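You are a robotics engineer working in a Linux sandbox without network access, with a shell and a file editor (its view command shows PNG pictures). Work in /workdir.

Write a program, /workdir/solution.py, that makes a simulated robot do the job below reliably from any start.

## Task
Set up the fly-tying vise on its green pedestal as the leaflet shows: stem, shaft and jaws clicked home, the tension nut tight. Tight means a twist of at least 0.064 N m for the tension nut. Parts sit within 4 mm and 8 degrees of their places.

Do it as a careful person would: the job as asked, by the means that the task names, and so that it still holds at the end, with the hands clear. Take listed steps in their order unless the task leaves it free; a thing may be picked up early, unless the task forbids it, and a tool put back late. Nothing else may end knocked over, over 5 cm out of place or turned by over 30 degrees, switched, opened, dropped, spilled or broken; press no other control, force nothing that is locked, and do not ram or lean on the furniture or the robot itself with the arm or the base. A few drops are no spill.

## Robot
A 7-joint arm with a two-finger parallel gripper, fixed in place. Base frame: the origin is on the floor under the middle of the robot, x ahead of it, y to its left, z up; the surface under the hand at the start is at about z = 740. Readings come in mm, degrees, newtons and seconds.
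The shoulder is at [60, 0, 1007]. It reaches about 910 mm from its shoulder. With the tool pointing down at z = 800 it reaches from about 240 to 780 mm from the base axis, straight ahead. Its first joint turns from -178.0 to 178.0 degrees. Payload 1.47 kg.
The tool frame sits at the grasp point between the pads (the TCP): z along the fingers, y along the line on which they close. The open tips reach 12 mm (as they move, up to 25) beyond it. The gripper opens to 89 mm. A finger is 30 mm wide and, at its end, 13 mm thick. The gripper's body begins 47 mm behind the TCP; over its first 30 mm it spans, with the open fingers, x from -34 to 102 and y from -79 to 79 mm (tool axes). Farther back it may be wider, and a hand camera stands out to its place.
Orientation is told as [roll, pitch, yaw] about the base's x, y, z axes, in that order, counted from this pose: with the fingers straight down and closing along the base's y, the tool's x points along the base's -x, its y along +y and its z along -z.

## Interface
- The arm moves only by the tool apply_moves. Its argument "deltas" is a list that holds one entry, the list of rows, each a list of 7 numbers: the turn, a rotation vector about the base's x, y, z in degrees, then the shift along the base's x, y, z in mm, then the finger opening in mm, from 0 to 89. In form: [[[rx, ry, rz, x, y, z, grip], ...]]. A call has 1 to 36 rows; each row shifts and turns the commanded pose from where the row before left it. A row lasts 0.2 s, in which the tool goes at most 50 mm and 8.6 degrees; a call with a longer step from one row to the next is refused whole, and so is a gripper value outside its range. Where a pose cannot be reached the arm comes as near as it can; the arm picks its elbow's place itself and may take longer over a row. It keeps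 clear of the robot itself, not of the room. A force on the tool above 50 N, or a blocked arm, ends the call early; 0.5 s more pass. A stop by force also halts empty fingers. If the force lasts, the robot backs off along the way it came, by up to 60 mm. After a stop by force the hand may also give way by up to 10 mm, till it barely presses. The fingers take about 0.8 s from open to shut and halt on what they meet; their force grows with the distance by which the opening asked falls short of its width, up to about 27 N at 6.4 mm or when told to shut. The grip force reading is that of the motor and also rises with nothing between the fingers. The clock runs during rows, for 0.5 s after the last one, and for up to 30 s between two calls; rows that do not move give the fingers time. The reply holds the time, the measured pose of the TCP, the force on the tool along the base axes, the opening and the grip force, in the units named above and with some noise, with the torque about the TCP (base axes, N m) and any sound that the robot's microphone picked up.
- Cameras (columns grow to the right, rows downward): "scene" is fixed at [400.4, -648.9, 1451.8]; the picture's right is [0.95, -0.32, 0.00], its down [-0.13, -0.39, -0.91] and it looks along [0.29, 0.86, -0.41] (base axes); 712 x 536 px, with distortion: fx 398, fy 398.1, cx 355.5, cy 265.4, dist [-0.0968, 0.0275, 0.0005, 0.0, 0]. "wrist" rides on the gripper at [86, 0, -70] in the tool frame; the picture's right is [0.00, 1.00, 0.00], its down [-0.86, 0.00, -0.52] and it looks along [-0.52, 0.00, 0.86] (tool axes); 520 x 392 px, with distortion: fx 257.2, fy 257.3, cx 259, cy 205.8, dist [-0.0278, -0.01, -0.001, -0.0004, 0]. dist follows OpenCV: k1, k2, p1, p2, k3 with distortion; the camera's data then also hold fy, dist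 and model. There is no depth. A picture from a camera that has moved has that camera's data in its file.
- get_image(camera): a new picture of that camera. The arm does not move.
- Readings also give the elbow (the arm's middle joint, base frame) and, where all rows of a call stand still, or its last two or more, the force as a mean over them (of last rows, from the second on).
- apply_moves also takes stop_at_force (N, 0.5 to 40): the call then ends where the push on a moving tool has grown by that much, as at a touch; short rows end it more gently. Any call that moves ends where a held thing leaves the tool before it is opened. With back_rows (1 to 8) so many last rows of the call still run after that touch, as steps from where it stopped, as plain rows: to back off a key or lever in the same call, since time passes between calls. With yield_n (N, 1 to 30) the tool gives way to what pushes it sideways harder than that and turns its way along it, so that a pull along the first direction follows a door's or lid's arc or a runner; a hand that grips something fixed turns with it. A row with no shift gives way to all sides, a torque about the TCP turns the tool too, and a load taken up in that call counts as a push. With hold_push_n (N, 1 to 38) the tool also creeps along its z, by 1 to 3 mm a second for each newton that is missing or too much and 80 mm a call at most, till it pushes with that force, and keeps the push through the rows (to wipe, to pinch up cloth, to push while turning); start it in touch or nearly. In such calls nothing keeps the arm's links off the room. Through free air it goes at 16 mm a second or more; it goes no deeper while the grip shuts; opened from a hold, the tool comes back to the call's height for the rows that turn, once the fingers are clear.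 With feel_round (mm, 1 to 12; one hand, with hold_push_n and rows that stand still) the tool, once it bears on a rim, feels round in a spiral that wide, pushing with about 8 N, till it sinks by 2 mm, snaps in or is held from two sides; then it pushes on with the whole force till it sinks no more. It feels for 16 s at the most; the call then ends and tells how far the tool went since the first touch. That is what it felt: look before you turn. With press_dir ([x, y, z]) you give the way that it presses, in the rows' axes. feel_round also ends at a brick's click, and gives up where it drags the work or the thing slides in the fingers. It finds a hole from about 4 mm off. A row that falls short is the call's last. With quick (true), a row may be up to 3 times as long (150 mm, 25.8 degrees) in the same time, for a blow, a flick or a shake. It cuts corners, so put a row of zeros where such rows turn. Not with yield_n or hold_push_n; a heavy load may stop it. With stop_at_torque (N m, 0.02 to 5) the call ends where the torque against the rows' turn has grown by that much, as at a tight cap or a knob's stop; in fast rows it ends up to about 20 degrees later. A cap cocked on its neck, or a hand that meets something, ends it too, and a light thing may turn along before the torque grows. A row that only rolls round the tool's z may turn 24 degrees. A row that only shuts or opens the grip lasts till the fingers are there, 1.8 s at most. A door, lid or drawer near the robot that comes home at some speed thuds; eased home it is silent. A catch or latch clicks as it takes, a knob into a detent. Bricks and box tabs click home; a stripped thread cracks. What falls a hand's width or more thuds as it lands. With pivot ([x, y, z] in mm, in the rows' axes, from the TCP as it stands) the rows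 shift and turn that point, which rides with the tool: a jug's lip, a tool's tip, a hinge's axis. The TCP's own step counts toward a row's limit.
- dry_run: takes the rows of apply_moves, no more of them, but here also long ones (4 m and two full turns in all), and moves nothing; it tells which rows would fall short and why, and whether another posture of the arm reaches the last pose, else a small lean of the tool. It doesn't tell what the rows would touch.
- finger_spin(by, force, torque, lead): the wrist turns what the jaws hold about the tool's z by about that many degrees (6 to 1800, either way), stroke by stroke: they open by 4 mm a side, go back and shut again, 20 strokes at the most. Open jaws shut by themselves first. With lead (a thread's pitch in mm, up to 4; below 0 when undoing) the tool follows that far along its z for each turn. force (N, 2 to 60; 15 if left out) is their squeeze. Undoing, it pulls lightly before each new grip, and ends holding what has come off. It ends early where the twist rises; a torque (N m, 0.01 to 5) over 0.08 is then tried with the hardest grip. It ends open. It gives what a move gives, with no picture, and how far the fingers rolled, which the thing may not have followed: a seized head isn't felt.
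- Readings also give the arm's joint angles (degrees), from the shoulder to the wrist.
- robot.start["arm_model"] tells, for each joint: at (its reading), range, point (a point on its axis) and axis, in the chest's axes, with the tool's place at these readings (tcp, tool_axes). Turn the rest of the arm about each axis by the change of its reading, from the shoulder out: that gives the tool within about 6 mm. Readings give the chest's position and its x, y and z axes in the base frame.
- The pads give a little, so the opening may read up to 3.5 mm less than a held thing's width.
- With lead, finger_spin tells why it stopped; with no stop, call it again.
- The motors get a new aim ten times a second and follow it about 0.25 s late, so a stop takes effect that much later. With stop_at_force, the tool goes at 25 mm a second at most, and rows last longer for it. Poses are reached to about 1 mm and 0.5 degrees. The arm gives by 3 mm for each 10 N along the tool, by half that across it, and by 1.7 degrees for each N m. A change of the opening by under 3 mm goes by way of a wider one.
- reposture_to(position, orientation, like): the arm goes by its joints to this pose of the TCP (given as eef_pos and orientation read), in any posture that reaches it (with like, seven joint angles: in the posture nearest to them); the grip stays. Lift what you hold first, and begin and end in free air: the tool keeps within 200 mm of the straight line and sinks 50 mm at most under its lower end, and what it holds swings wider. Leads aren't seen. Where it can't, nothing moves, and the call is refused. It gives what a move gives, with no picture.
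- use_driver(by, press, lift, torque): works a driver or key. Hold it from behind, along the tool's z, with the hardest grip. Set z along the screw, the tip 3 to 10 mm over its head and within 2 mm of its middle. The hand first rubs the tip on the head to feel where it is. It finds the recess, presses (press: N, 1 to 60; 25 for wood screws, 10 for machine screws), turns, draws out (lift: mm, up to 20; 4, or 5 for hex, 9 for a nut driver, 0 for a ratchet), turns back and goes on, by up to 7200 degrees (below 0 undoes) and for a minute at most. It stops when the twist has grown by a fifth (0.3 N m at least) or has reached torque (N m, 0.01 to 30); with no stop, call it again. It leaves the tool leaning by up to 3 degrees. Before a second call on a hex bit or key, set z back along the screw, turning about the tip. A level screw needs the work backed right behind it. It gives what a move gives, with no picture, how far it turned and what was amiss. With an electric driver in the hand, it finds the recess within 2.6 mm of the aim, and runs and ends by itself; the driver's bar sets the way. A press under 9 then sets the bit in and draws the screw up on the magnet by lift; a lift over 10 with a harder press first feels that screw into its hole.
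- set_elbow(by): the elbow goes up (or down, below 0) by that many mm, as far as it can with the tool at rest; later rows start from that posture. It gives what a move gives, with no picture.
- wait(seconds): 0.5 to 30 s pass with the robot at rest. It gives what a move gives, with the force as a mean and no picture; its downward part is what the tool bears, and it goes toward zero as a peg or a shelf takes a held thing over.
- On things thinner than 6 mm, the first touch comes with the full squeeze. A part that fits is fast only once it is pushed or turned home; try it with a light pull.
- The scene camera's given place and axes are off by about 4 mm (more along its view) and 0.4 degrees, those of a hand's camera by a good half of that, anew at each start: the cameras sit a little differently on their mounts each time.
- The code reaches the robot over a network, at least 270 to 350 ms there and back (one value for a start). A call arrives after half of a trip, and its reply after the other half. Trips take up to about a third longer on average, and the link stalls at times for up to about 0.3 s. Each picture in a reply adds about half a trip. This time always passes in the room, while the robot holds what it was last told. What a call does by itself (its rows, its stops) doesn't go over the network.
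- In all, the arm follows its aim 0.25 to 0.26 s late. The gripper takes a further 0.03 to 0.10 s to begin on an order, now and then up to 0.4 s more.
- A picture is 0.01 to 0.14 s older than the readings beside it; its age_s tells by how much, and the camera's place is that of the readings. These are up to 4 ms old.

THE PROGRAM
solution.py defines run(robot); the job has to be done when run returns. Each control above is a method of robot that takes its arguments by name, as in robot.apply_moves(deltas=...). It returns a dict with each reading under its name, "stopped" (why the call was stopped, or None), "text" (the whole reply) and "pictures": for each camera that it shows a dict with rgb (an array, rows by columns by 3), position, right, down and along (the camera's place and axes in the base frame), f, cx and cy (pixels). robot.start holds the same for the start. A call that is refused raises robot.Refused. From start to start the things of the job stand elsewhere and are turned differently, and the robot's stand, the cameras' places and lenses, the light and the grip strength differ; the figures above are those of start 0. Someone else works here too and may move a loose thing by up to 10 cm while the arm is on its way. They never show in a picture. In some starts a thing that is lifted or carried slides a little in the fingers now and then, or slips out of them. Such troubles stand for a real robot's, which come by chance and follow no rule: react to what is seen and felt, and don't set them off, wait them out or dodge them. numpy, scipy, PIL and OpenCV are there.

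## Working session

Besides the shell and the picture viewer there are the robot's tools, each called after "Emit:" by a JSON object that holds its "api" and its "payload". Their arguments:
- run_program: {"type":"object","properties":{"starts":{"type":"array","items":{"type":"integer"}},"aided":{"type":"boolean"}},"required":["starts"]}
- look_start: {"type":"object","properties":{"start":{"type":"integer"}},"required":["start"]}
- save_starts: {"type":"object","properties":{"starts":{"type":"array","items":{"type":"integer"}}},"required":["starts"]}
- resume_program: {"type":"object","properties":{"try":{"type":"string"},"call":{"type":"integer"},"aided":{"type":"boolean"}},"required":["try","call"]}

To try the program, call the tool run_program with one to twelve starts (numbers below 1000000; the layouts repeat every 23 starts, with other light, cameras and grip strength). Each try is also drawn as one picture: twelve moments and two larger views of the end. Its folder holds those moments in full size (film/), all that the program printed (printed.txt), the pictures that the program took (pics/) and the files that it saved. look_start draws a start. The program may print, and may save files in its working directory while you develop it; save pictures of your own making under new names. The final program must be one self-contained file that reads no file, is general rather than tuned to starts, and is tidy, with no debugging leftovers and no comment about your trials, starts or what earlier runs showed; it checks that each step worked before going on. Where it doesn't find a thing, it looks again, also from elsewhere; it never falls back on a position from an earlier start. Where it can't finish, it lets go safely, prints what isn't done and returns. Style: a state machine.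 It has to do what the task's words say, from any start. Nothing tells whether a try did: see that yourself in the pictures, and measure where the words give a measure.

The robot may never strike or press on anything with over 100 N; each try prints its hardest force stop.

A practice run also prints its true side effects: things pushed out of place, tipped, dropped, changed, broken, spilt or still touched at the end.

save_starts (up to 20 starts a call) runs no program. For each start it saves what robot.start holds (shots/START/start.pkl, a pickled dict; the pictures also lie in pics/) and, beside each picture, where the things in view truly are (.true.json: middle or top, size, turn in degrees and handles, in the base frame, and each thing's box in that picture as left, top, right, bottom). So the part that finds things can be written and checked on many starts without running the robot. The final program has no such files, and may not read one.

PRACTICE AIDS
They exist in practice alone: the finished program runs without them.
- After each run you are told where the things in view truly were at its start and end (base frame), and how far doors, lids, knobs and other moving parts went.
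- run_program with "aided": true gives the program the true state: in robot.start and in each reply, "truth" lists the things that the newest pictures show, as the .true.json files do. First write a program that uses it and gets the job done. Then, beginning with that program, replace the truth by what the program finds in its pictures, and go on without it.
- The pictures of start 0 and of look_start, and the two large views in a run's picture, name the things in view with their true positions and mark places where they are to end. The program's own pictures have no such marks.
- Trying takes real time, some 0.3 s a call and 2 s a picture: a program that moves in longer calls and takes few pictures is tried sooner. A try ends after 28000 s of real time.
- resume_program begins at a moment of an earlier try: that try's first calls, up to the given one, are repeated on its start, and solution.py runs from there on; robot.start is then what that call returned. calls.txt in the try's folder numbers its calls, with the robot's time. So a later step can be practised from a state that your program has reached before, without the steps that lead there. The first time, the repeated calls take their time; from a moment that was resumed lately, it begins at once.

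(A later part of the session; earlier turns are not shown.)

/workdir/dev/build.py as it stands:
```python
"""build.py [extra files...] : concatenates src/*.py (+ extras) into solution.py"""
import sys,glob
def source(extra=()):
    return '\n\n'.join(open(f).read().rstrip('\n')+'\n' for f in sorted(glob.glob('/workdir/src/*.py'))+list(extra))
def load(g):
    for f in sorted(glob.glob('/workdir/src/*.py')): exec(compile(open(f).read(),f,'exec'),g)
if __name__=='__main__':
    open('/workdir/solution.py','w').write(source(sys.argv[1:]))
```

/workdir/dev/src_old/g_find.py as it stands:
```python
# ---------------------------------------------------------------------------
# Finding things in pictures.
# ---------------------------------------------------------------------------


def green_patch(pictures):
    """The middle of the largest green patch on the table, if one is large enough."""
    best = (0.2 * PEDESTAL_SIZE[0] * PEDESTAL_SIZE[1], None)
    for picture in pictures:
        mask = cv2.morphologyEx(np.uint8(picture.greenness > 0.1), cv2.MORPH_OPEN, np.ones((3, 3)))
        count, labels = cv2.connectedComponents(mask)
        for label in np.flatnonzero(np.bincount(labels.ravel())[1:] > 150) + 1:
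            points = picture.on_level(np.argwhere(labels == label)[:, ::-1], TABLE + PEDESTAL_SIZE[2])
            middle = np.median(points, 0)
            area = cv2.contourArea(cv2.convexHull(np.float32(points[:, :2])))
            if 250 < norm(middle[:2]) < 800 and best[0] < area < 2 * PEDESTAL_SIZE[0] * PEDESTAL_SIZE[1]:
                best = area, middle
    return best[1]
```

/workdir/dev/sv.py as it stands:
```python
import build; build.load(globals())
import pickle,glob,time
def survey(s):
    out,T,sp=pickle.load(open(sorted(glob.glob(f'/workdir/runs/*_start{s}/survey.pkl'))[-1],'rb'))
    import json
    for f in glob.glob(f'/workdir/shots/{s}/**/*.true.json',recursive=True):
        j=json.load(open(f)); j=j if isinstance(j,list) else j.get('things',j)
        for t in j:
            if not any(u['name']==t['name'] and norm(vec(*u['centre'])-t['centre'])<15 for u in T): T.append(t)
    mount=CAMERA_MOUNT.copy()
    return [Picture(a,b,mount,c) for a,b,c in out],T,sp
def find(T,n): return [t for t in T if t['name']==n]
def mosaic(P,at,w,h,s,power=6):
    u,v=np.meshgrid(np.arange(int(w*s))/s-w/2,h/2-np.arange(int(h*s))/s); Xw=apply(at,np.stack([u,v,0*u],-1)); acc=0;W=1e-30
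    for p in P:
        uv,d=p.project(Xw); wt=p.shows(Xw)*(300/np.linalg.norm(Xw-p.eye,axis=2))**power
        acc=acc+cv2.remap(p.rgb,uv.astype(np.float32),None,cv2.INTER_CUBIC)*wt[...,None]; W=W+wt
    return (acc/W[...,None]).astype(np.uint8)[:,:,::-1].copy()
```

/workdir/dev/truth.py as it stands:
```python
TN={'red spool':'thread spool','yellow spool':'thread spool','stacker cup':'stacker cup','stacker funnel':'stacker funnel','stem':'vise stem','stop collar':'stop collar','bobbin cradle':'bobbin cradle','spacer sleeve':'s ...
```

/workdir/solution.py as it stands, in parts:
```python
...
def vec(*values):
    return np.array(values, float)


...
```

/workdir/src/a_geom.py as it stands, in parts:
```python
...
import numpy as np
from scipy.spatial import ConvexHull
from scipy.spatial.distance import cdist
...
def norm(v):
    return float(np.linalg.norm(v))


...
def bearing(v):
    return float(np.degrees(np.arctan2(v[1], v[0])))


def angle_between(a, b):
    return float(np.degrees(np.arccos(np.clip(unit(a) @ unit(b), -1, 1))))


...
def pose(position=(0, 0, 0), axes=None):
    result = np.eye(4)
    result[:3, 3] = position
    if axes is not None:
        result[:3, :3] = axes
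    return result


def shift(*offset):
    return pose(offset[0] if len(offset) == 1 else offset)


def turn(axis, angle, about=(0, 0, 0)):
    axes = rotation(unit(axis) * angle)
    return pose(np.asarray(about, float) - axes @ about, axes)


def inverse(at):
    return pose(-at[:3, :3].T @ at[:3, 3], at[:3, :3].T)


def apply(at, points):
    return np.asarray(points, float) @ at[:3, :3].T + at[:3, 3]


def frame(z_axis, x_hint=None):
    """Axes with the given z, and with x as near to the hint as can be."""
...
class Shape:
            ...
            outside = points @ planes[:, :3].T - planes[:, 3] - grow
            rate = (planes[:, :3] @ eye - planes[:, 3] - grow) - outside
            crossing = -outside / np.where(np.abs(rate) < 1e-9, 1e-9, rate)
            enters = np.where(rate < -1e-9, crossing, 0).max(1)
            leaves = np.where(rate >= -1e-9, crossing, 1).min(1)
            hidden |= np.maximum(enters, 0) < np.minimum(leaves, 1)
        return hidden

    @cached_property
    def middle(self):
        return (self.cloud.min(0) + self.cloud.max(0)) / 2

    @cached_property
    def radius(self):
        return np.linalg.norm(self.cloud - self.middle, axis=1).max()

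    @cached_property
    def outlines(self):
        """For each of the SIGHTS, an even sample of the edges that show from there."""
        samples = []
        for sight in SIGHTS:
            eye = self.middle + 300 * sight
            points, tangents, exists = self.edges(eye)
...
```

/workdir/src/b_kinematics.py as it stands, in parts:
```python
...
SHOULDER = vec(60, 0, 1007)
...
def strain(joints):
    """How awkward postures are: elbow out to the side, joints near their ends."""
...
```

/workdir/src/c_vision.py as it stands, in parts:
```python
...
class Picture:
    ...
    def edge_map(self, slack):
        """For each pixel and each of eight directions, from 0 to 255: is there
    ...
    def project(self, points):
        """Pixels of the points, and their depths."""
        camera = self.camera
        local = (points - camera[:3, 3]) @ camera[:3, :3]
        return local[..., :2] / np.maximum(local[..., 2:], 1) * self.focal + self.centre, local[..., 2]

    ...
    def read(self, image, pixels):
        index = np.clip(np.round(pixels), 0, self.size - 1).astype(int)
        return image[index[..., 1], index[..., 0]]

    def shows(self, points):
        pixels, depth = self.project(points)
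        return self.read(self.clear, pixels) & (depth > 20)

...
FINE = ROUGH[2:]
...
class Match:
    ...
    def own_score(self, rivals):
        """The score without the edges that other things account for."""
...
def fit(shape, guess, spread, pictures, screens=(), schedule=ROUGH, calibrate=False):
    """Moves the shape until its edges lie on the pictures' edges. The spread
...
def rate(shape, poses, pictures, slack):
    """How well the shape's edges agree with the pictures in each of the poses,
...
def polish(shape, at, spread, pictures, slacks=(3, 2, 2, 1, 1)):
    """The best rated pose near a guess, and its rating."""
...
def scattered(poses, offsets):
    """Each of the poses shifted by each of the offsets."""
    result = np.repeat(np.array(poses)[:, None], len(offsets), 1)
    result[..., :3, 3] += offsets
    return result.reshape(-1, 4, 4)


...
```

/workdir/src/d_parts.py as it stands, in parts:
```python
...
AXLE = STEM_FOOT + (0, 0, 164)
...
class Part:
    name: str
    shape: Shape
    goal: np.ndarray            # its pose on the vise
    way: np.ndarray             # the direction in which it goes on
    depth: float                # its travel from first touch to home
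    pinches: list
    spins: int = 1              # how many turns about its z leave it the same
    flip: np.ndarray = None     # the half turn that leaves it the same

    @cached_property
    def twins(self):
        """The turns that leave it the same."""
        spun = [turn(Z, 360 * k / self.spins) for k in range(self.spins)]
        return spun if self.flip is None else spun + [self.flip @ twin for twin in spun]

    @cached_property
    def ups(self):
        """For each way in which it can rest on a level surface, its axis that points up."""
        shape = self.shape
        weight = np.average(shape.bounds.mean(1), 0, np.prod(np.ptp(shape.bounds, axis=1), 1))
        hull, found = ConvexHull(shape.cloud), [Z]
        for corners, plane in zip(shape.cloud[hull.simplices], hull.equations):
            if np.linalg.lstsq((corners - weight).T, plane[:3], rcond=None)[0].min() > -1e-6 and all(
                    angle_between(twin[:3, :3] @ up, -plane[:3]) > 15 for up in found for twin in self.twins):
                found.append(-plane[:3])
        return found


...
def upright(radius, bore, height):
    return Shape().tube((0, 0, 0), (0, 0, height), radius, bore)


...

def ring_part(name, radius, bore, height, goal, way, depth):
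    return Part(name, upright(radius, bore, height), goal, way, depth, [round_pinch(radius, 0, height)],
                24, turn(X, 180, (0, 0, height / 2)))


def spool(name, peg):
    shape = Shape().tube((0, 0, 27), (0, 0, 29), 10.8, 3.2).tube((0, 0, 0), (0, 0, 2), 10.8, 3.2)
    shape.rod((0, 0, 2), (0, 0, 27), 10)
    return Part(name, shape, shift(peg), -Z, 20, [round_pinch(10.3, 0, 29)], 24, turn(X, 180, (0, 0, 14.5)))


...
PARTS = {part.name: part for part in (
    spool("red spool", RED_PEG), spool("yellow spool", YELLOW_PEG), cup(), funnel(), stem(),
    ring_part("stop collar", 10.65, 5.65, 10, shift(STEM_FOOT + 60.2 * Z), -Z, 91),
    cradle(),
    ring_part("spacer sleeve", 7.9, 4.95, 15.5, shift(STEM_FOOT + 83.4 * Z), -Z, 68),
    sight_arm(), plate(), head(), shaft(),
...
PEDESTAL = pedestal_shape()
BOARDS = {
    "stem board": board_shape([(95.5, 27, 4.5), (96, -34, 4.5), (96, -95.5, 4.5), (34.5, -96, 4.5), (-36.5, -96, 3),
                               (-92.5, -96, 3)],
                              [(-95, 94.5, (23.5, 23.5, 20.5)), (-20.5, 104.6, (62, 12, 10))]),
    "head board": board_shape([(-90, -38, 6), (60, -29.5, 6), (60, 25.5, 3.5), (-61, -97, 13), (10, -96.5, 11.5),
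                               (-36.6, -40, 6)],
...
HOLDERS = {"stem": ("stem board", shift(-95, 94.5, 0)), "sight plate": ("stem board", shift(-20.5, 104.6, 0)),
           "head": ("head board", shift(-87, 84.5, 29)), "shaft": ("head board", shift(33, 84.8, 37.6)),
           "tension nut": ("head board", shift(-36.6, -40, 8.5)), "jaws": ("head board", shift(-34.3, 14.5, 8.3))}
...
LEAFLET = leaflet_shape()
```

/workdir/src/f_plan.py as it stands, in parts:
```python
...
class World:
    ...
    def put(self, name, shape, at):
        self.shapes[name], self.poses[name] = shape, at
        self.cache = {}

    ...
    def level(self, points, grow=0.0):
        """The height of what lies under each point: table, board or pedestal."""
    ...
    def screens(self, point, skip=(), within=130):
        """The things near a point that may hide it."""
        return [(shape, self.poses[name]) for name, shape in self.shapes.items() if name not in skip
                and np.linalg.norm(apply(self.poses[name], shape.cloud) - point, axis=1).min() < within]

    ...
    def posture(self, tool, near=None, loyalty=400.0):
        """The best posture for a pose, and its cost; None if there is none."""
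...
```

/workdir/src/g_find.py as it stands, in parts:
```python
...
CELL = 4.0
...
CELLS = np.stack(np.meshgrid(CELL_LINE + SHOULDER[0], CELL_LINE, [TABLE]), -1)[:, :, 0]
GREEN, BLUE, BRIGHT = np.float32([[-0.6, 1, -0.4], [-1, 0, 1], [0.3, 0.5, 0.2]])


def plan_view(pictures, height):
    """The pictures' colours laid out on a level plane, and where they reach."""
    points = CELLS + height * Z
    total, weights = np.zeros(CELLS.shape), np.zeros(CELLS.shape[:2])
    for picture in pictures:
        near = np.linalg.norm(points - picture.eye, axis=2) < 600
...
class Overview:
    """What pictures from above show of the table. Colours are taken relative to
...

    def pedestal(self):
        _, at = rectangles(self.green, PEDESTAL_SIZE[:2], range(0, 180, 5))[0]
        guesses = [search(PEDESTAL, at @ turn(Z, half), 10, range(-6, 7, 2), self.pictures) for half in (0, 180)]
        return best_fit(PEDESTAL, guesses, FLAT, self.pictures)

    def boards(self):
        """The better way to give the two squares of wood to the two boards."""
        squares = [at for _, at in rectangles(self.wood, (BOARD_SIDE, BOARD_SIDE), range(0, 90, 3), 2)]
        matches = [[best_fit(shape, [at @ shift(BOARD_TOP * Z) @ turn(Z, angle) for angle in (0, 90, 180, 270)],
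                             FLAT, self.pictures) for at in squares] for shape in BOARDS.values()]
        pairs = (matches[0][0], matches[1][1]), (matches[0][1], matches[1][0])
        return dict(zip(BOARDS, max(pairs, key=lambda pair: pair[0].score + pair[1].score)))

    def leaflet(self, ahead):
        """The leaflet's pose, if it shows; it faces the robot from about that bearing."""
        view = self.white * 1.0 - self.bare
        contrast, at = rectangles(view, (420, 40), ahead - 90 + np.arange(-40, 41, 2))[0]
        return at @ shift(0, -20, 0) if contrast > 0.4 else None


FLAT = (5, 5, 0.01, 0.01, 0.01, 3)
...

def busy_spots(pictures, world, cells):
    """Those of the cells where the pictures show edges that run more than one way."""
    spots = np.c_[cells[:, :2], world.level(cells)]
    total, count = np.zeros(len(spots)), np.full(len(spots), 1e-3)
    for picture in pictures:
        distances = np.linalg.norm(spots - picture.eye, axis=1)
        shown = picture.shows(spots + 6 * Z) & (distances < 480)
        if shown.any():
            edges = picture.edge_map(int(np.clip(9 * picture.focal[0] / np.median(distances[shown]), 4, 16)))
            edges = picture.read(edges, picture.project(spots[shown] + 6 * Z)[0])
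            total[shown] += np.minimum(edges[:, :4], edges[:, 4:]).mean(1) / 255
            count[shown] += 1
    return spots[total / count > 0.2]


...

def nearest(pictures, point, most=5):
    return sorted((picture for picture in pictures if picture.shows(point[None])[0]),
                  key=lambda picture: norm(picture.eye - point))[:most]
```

```bash
cd /workdir && python - <<'E'
g=open('src/g_find.py').read()
g=g[:g.index('def busy_spots')]
g=g.replace('''GREEN, BLUE, BRIGHT = np.float32([[-0.6, 1, -0.4], [-1, 0, 1], [0.3, 0.5, 0.2]])
''','''GREEN, BLUE, BRIGHT = np.float32([[-0.6, 1, -0.4], [-1, 0, 1], [0.3, 0.5, 0.2]])
COLOURS = {"red": lambda colours: colours @ GREEN < -0.25,
           "yellow": lambda colours: colours @ GREEN > 0.12,
           "blue": lambda colours: (colours @ (BLUE - 2 * GREEN) > 0.22) & (colours @ BLUE > 0),
           "pale": lambda colours: (colours @ BRIGHT > 0.05) & (np.abs(colours @ BLUE + 0.52) < 0.38),
           "black": lambda colours: colours @ BRIGHT < -0.8,
           "any": lambda colours: colours @ BRIGHT < np.inf}
''')
g+='''def nearest(pictures, point, most=5):
    return sorted((picture for picture in pictures if picture.shows(point[None])[0]),
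                  key=lambda picture: norm(picture.eye - point))[:most]


def mean_reading(pictures, points, reading):
    """The mean over the pictures of reading(picture, pixels, pixels per mm) at each point."""
    total, count = np.zeros(len(points)), np.full(len(points), 1e-3)
    for picture in pictures:
        distances = np.linalg.norm(points - picture.eye, axis=1)
        shown = picture.shows(points) & (distances < 480)
        if shown.any():
            scale = picture.focal[0] / np.median(distances[shown])
            total[shown] += reading(picture, picture.project(points[shown])[0], scale)
            count[shown] += 1
    return total / count


def busy(pictures, points):
    """Whether edges run more than one way near each point."""
    def crossing(picture, pixels, scale):
        edges = picture.read(picture.edge_map(int(np.clip(9 * scale, 4, 16))), pixels)
        return np.minimum(edges[:, :4], edges[:, 4:]).mean(1) / 255
    return mean_reading(pictures, points, crossing) > 0.15


def coloured(pictures, points, colour, cloth):
    """Whether the colour shows near each point."""
    def share(picture, pixels, scale):
        return picture.read(cv2.blur(np.float32(COLOURS[colour](picture.logs - cloth)), [int(30 * scale)] * 2), pixels)
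    return mean_reading(pictures, points, share) > 0.012


def resting_poses(part, ups):
    """Poses of the part on the level z = 0, with its mark over the origin."""
    poses, cloud = [], part.shape.cloud
    for up in ups:
        at = pose(axes=frame(up).T)
        at = shift(-apply(at, part.mark) * (1, 1, 0) - apply(at, cloud)[:, 2].min() * Z) @ at
        reach = np.linalg.norm(apply(at, cloud)[:, :2], axis=1).max()
        count = 1 if part.spins > 4 and abs(up[2]) > 0.99 else int(np.clip(reach, 18, 90))
        poses += [turn(Z, 360 * k / count) @ at for k in range(count)]
    return poses


def candidates(part, ups, spots, pictures, most=6):
    """The best matches of the part, resting at any of the spots."""
    shape, rests = part.shape, resting_poses(part, ups)
    large = shape.radius > 30
    poses = scattered(rests, spots[(np.round(spots[:, :2] / CELL) % 2 == 0).all(1)] if large else spots)
    ratings = rate(shape, poses, pictures, 4 if large else 2)
    middles, polished = poses[:, :3, :3] @ shape.middle + poses[:, :3, 3], []
    while len(polished) < 3 * most and len(poses) and ratings.max() > 0.15:
        k = ratings.argmax()
        polished.append(polish(shape, poses[k], (3, 3, 3, 7, 7, 4) if large else (2, 2, 3, 10, 10, 10), pictures))
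        alike = np.abs(poses[:, :3, 2] @ poses[k, :3, 2]) > 0.7
        ratings[(np.linalg.norm(middles - middles[k], axis=1) < 12) & alike] = 0
    polished.sort(key=lambda pair: -pair[1])
    return [fit(shape, at, (3, 3, 3, 6, 6, 6), nearest(pictures, apply(at, shape.middle)), schedule=FINE)
            for at, _ in polished[:most]]


def find_parts(names, pictures, world, cells, cloth, any_way_up, least=0.3):
    """Looks for parts that are not in the world, and puts those found into it."""
    spots = np.c_[cells[:, :2], world.level(cells)]
    spots = spots[busy(pictures, spots + 6 * Z)]
    known = world.cloud(("pedestal", *BOARDS))
    spots = spots[KDTree(known).query(spots + 6 * Z)[0] > 7]
    queue = []
    for name in names:
        part = PARTS[name]
        ups = part.ups if any_way_up or part.spins > 4 else [Z]
        for match in candidates(part, ups, spots[coloured(pictures, spots + 12 * Z, part.colour, cloth)], pictures):
            cloud = apply(match.at, part.shape.cloud)
            if (-5 < (cloud[:, 2] - world.level(cloud, -2)).min() < 11
                    and coloured(pictures, apply(match.at, [part.mark]), part.colour, cloth)[0]):
                queue.append((match.score, name, match))
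    found = {}
    while queue:
        queue.sort(key=lambda entry: entry[0])
        score, name, match = queue.pop()
        if name not in found and score > least:
            shape = PARTS[name].shape
            own = match.own_score(world.screens(apply(match.at, shape.middle), within=shape.radius + 20))
            if own < score:
                queue.append((own, name, match))
            else:
                found[name] = score
                world.put(name, shape, match.at)
    return found
'''
open('src/g_find.py','w').write(g)
a=open('src/a_geom.py').read()
a=a.replace("import ConvexHull","import ConvexHull, KDTree")
open('src/a_geom.py','w').write(a)
d=open('src/d_parts.py').read()
d=d.replace('''    name: str
    shape: Shape
''','''    name: str
    colour: str                 # what shows at its mark
    shape: Shape
''')
d=d.replace('''    @cached_property
    def twins(self):''','''    @cached_property
    def mark(self):
        """The place by which it is looked for."""
        return self.shape.bounds[0].mean(0) if self.shape.radius > 30 else self.shape.middle

    @cached_property
    def twins(self):''')
d=d.replace('''def ring_part(name, radius''','''def ring_part(name, colour, radius''').replace("return Part(name, upright(radius","return Part(name, colour, upright(radius")
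d=d.replace('def spool(name, peg)','def spool(colour, peg)').replace('return Part(name, shape, shift(peg)','return Part(colour + " spool", colour, shape, shift(peg)').replace('spool("red spool"','spool("red"').replace('spool("yellow spool"','spool("yellow"')
for n,c in {'stacker cup':'yellow','stacker funnel':'pale','stem':'any','bobbin cradle':'black','sight arm':'red','sight plate':'pale','head':'any','shaft':'any','crank':'black','jaws':'black'}.items():
    assert f'Part("{n}", ' in d; d=d.replace(f'Part("{n}", ',f'Part("{n}", "{c}", ')
for n,c in {'stop collar':'yellow','spacer sleeve':'pale','washer':'blue','tension nut':'pale'}.items(): d=d.replace(f'ring_part("{n}", ',f'ring_part("{n}", "{c}", ')
open('src/d_parts.py','w').write(d)
E
cd dev && cat > t_a.py <<'E'
from sv import *
from truth import TN
import sys
for s in map(int,sys.argv[1:]):
    t0=time.time();P,T,sp=survey(s); O=Overview(P); w=World(); w.put('pedestal',PEDESTAL,O.pedestal().at)
    for n,m in O.boards().items(): w.put(n,BOARDS[n],m.at)
    for n in list(w.poses): m=fit(w.shapes[n],w.poses[n],FLAT,P,schedule=FINE,calibrate=True); w.put(n,w.shapes[n],m.at)
    cells=CELLS[O.top&O.seen]
    L=O.leaflet(bearing(w.poses['pedestal'][:3,3]-SHOULDER)); l=apply(inverse(L),cells); cells=cells[(l[:,1]<-5)|(np.abs(l[:,0])>215+l[:,1]*.8)]
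    w.put('leaflet',LEAFLET,L)
    for n,(b,at) in HOLDERS.items():
        sh=PARTS[n].shape; at=w.poses[b]@at; m=fit(sh,at,(2,2,.5,1,1,1),nearest(P,apply(at,sh.middle)),schedule=FINE)
        if m.score>.25: w.put(n,sh,m.at)
    F=find_parts([n for n in PARTS if n not in w.poses],P,w,cells,O.cloth,False)
    out=[]
    for n,p in PARTS.items():
        if n in HOLDERS and n in w.poses: continue
        if n not in w.poses: out.append(n+' MISSING'); continue
        c=apply(w.poses[n],p.shape.middle); t=min(find(T,TN[n]),key=lambda t:norm(c-t['centre'])); d=norm(c-t['centre']); tilt=angle_between(w.poses[n][:3,2],Z); dt=min(abs(tilt-t['tilt']),abs(180-tilt-t['tilt']) if p.flip is not None or n=='stacker cup' else 999)
        out.append('%2d'%(100*F[n])+(' (%s d%.0f tilt %.0f/%d)'%(n,d,tilt,t['tilt']) if d>6 or dt>10 else ''))
    print(s,*out,'%.0fs'%(time.time()-t0),flush=True)
    pickle.dump((w.poses,P[0].mount,O.cloth,O.top),open(f'/workdir/dev/worlds/w{s}.pkl','wb'))
E
mkdir -p worlds; export OMP_NUM_THREADS=1 OPENBLAS_NUM_THREADS=1; time (python t_a.py $(seq 0 11) > /tmp/a &  python t_a.py $(seq 12 22) > /tmp/b; wait); cat /tmp/a /tmp/b
```

```text
0 63 61 58 57 (stacker funnel d13 tilt 20/0) 69 59 67 56 56 (washer d6 tilt 1/0) 63 15s
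1 80 71 62 69 83 66 73 67 82 66 16s
2 70 72 66 63 78 61 62 64 77 63 14s
3 69 56 51 52 72 60 54 61 61 50 13s
4 68 (red spool d6 tilt 9/0) 57 46 38 (stacker funnel d6 tilt 19/0) 64 55 51 59 61 66 13s
5 57 59 40 45 57 59 40 (spacer sleeve d4 tilt 30/0) 59 63 61 12s
6 61 63 58 56 72 61 57 53 52 66 13s
7 72 72 63 63 77 63 63 64 71 69 15s
8 72 80 51 58 71 57 62 59 56 62 15s
9 66 63 63 50 72 61 61 63 57 62 14s
10 72 75 69 65 72 61 69 67 78 69 15s
11 74 65 52 53 68 58 63 66 47 67 18s
12 69 72 59 63 78 57 67 68 60 59 15s
13 72 69 61 66 69 60 64 62 58 61 16s
14 66 61 (yellow spool d6 tilt 0/0) 47 55 (stacker funnel d7 tilt 1/0) 60 57 (bobbin cradle d8 tilt 2/3) 52 (spacer sleeve d2 tilt 28/0) 58 (sight arm d6 tilt 4/3) 39 (washer d8 tilt 4/0) 52 (crank d6 tilt 23/27) 13s
15 60 69 52 48 68 63 61 63 53 59 13s
16 69 71 60 64 80 60 63 64 64 63 13s
17 67 67 63 57 59 65 72 62 56 69 14s
18 69 71 65 66 80 43 68 68 67 (washer d399 tilt 3/0) 68 15s
19 70 68 60 62 81 69 69 62 69 68 16s
20 59 67 58 59 67 66 65 61 55 67 15s
21 68 71 62 56 74 (stop collar d3 tilt 12/0) 68 75 65 58 67 15s
22 70 71 61 57 81 56 67 68 64 68 16s
real	2m53.217s
user	5m32.196s
sys	0m1.271s
```

```bash
cd /workdir/dev && cat > t_c.py <<'E'
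from sv import *
from truth import TN
import sys
s=int(sys.argv[1]); n=sys.argv[2]; P,T,sp=survey(s); poses,mount,cloth,top=pickle.load(open(f'worlds/w{s}.pkl','rb')); P[0].mount[:]=mount
rows=[]
for c in (apply(poses[n],PARTS[n].mark),vec(*find(T,TN[n])[0]['centre'])):
    print(c); r=[]
    for p in (nearest(P,c,5)*5)[:5]:
        uv=p.project(c)[0]; f=2.2
        r.append(cv2.warpAffine(p.rgb[:,:,::-1].copy(),np.array([[f,0,100-f*uv[0]],[0,f,100-f*uv[1]]]),(200,200),flags=cv2.INTER_CUBIC))
    rows.append(np.hstack(r))
cv2.imwrite('v.png',np.vstack(rows))
E
python t_c.py 18 washer
```

```text
[200.57437149 786.20744313 750.54031239]
[263. 392. 742.]
```

View /workdir/dev/v.png

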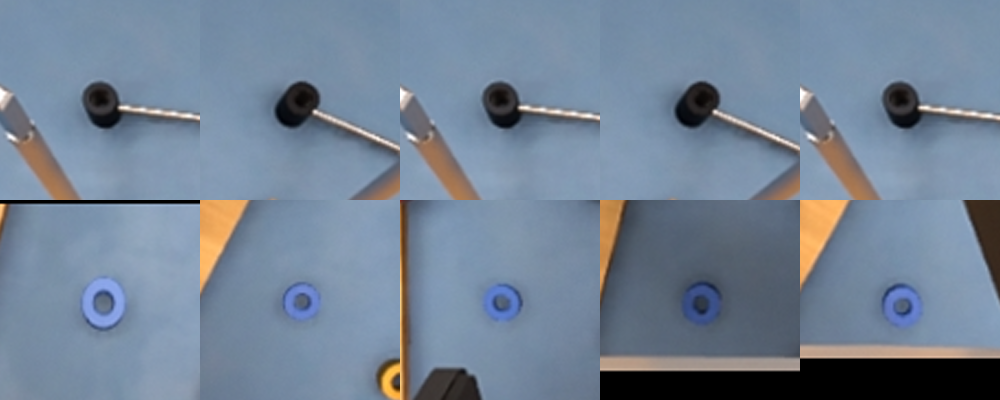

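```bash
cd /workdir && python - <<'E'
g=open('src/g_find.py').read()
g=g.replace('''(colours @ (BLUE - 2 * GREEN) > 0.22) & (colours @ BLUE > 0),''','''(colours @ (BLUE - 2 * GREEN) > 0.25) & (colours @ BLUE > 0.05)
           & (colours @ BRIGHT > -0.7),''')
g=g.replace("share) > 0.012","share) > 0.018")
g=g.replace("queue.sort(key=lambda entry: entry[0])","queue.sort(key=lambda entry: entry[0] + 0.2 * (PARTS[entry[1]].shape.radius > 30))")
open('src/g_find.py','w').write(g)
E
cd dev; export OMP_NUM_THREADS=1 OPENBLAS_NUM_THREADS=1; python t_a.py 18 14 & 
cat > t_b.py <<'E'
from sv import *
np.set_printoptions(suppress=True,precision=0,linewidth=220)
w=World()
print('    ',*['%4d'%a for a in range(50,181,10)])
for r in range(340,641,30):
    row=[]
    for a in range(50,181,10):
        ped=shift(60+r,0,740)@turn(Z,a); best=99
        for roll in range(0,360,60):
            c=[]; near=None
            for back in (22,85):
                f=w.posture(ped@pose(AXLE+(27+back)*X,frame(-X,Z))@turn(Z,roll),near,20. if back>30 else 400)
                if not f or (near is not None and np.abs(f[0]-near).max()>45): c=[99];break
                near=f[0]; c.append(strain(f[0]))
            if max(c)<best: best=max(c); bq=near
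        row.append('%4.1f'%best if best<99 else '   -')
        if r==490 and a in(70,100,130,160) and best<99: print('     ',a,bq)
    print(r,'',*row)
for s in range(23):
    poses=pickle.load(open(f'worlds/w{s}.pkl','rb'))[0]
    print(s,[(n,int(r)) for n,p in PARTS.items() if (r:=norm((apply(poses[n],p.mark)-SHOULDER)[:2]))>690 or r<270])
E
python t_b.py; wait
```

```text
       50   60   70   80   90  100  110  120  130  140  150  160  170  180
340     -  0.2  0.1  0.1  0.1  0.1  0.2  0.3  0.7  1.5    -    -    -    -
370     -  1.5  0.1  0.1  0.1  0.2  0.2  0.3  0.7  1.4    -    -    -    -
400     -    -  0.3  0.1  0.2  0.2  0.2  0.3  0.6  1.3  4.3    -    -    -
430     -    -  1.7  0.2  0.2  0.2  0.2  0.3  0.5  1.2  3.9    -    -    -
460     -    -    -  0.2  0.2  0.2  0.3  0.3  0.6  1.1  1.5    -    -    -
      100 [ 47.  44.   0.  93. -60. 114. -36.]
      130 [ 96.  21. -41. 141. -69.  84.  34.]
490     -    -    -  0.9  0.2  0.2  0.3  0.4  0.7  1.2  1.4    -    -    -
520     -    -    -    -  0.2  0.3  0.3  0.4  0.9  0.7  1.3    -    -    -
550     -    -    -    -  0.3  0.3  0.3  0.4  0.6  0.9  1.0    -    -    -
580     -    -    -    -  1.6  0.3  0.3  0.5  0.6  0.7  0.8  1.6    -    -
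610     -    -    -    -    -  0.3  0.4  0.5  0.9  0.7  0.7  1.3  2.9  5.1
640     -    -    -    -    -  0.5  0.4  0.5  0.7  0.7  0.7  1.0  2.1  4.5
0 [('red spool', 754), ('stem', 726), ('sight plate', 691)]
1 []
2 [('yellow spool', 233), ('sight arm', 216)]
3 [('stop collar', 712), ('crank', 746)]
4 [('stacker funnel', 725), ('stem', 692), ('shaft', 734), ('washer', 726)]
5 [('stem', 696), ('spacer sleeve', 780), ('sight arm', 719), ('head', 693), ('shaft', 705)]
6 [('bobbin cradle', 692), ('sight arm', 831)]
7 [('stacker cup', 734)]
8 [('washer', 698)]
9 [('red spool', 813), ('stem', 728), ('stop collar', 811), ('sight plate', 693), ('crank', 702)]
10 []
11 []
12 [('shaft', 712), ('crank', 701)]
13 [('red spool', 714), ('yellow spool', 751), ('head', 712), ('shaft', 753)]
14 [('head', 746), ('shaft', 778), ('washer', 754), ('jaws', 697)]
15 [('stem', 715), ('sight arm', 787), ('sight plate', 692), ('head', 704), ('shaft', 724), ('washer', 726)]
16 [('stacker cup', 758), ('head', 707), ('shaft', 756), ('washer', 843)]
17 [('yellow spool', 794), ('stem', 719)]
18 [('stem', 698), ('bobbin cradle', 798), ('washer', 798)]
19 [('stop collar', 712)]
20 [('yellow spool', 234)]
21 [('stop collar', 692)]
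22 [('stacker cup', 714), ('stem', 727), ('sight plate', 703), ('shaft', 716)]
18 68 70 65 66 79 65 68 68 58 68 15s
14 66 62 (yellow spool d7 tilt 1/0) 47 55 (stacker funnel d7 tilt 1/0) 60 (stop collar d6 tilt 1/0) 57 (bobbin cradle d8 tilt 2/3) 58 58 (sight arm d6 tilt 4/3) 39 (washer d8 tilt 4/0) 52 (crank d6 tilt 22/27) 13s
```

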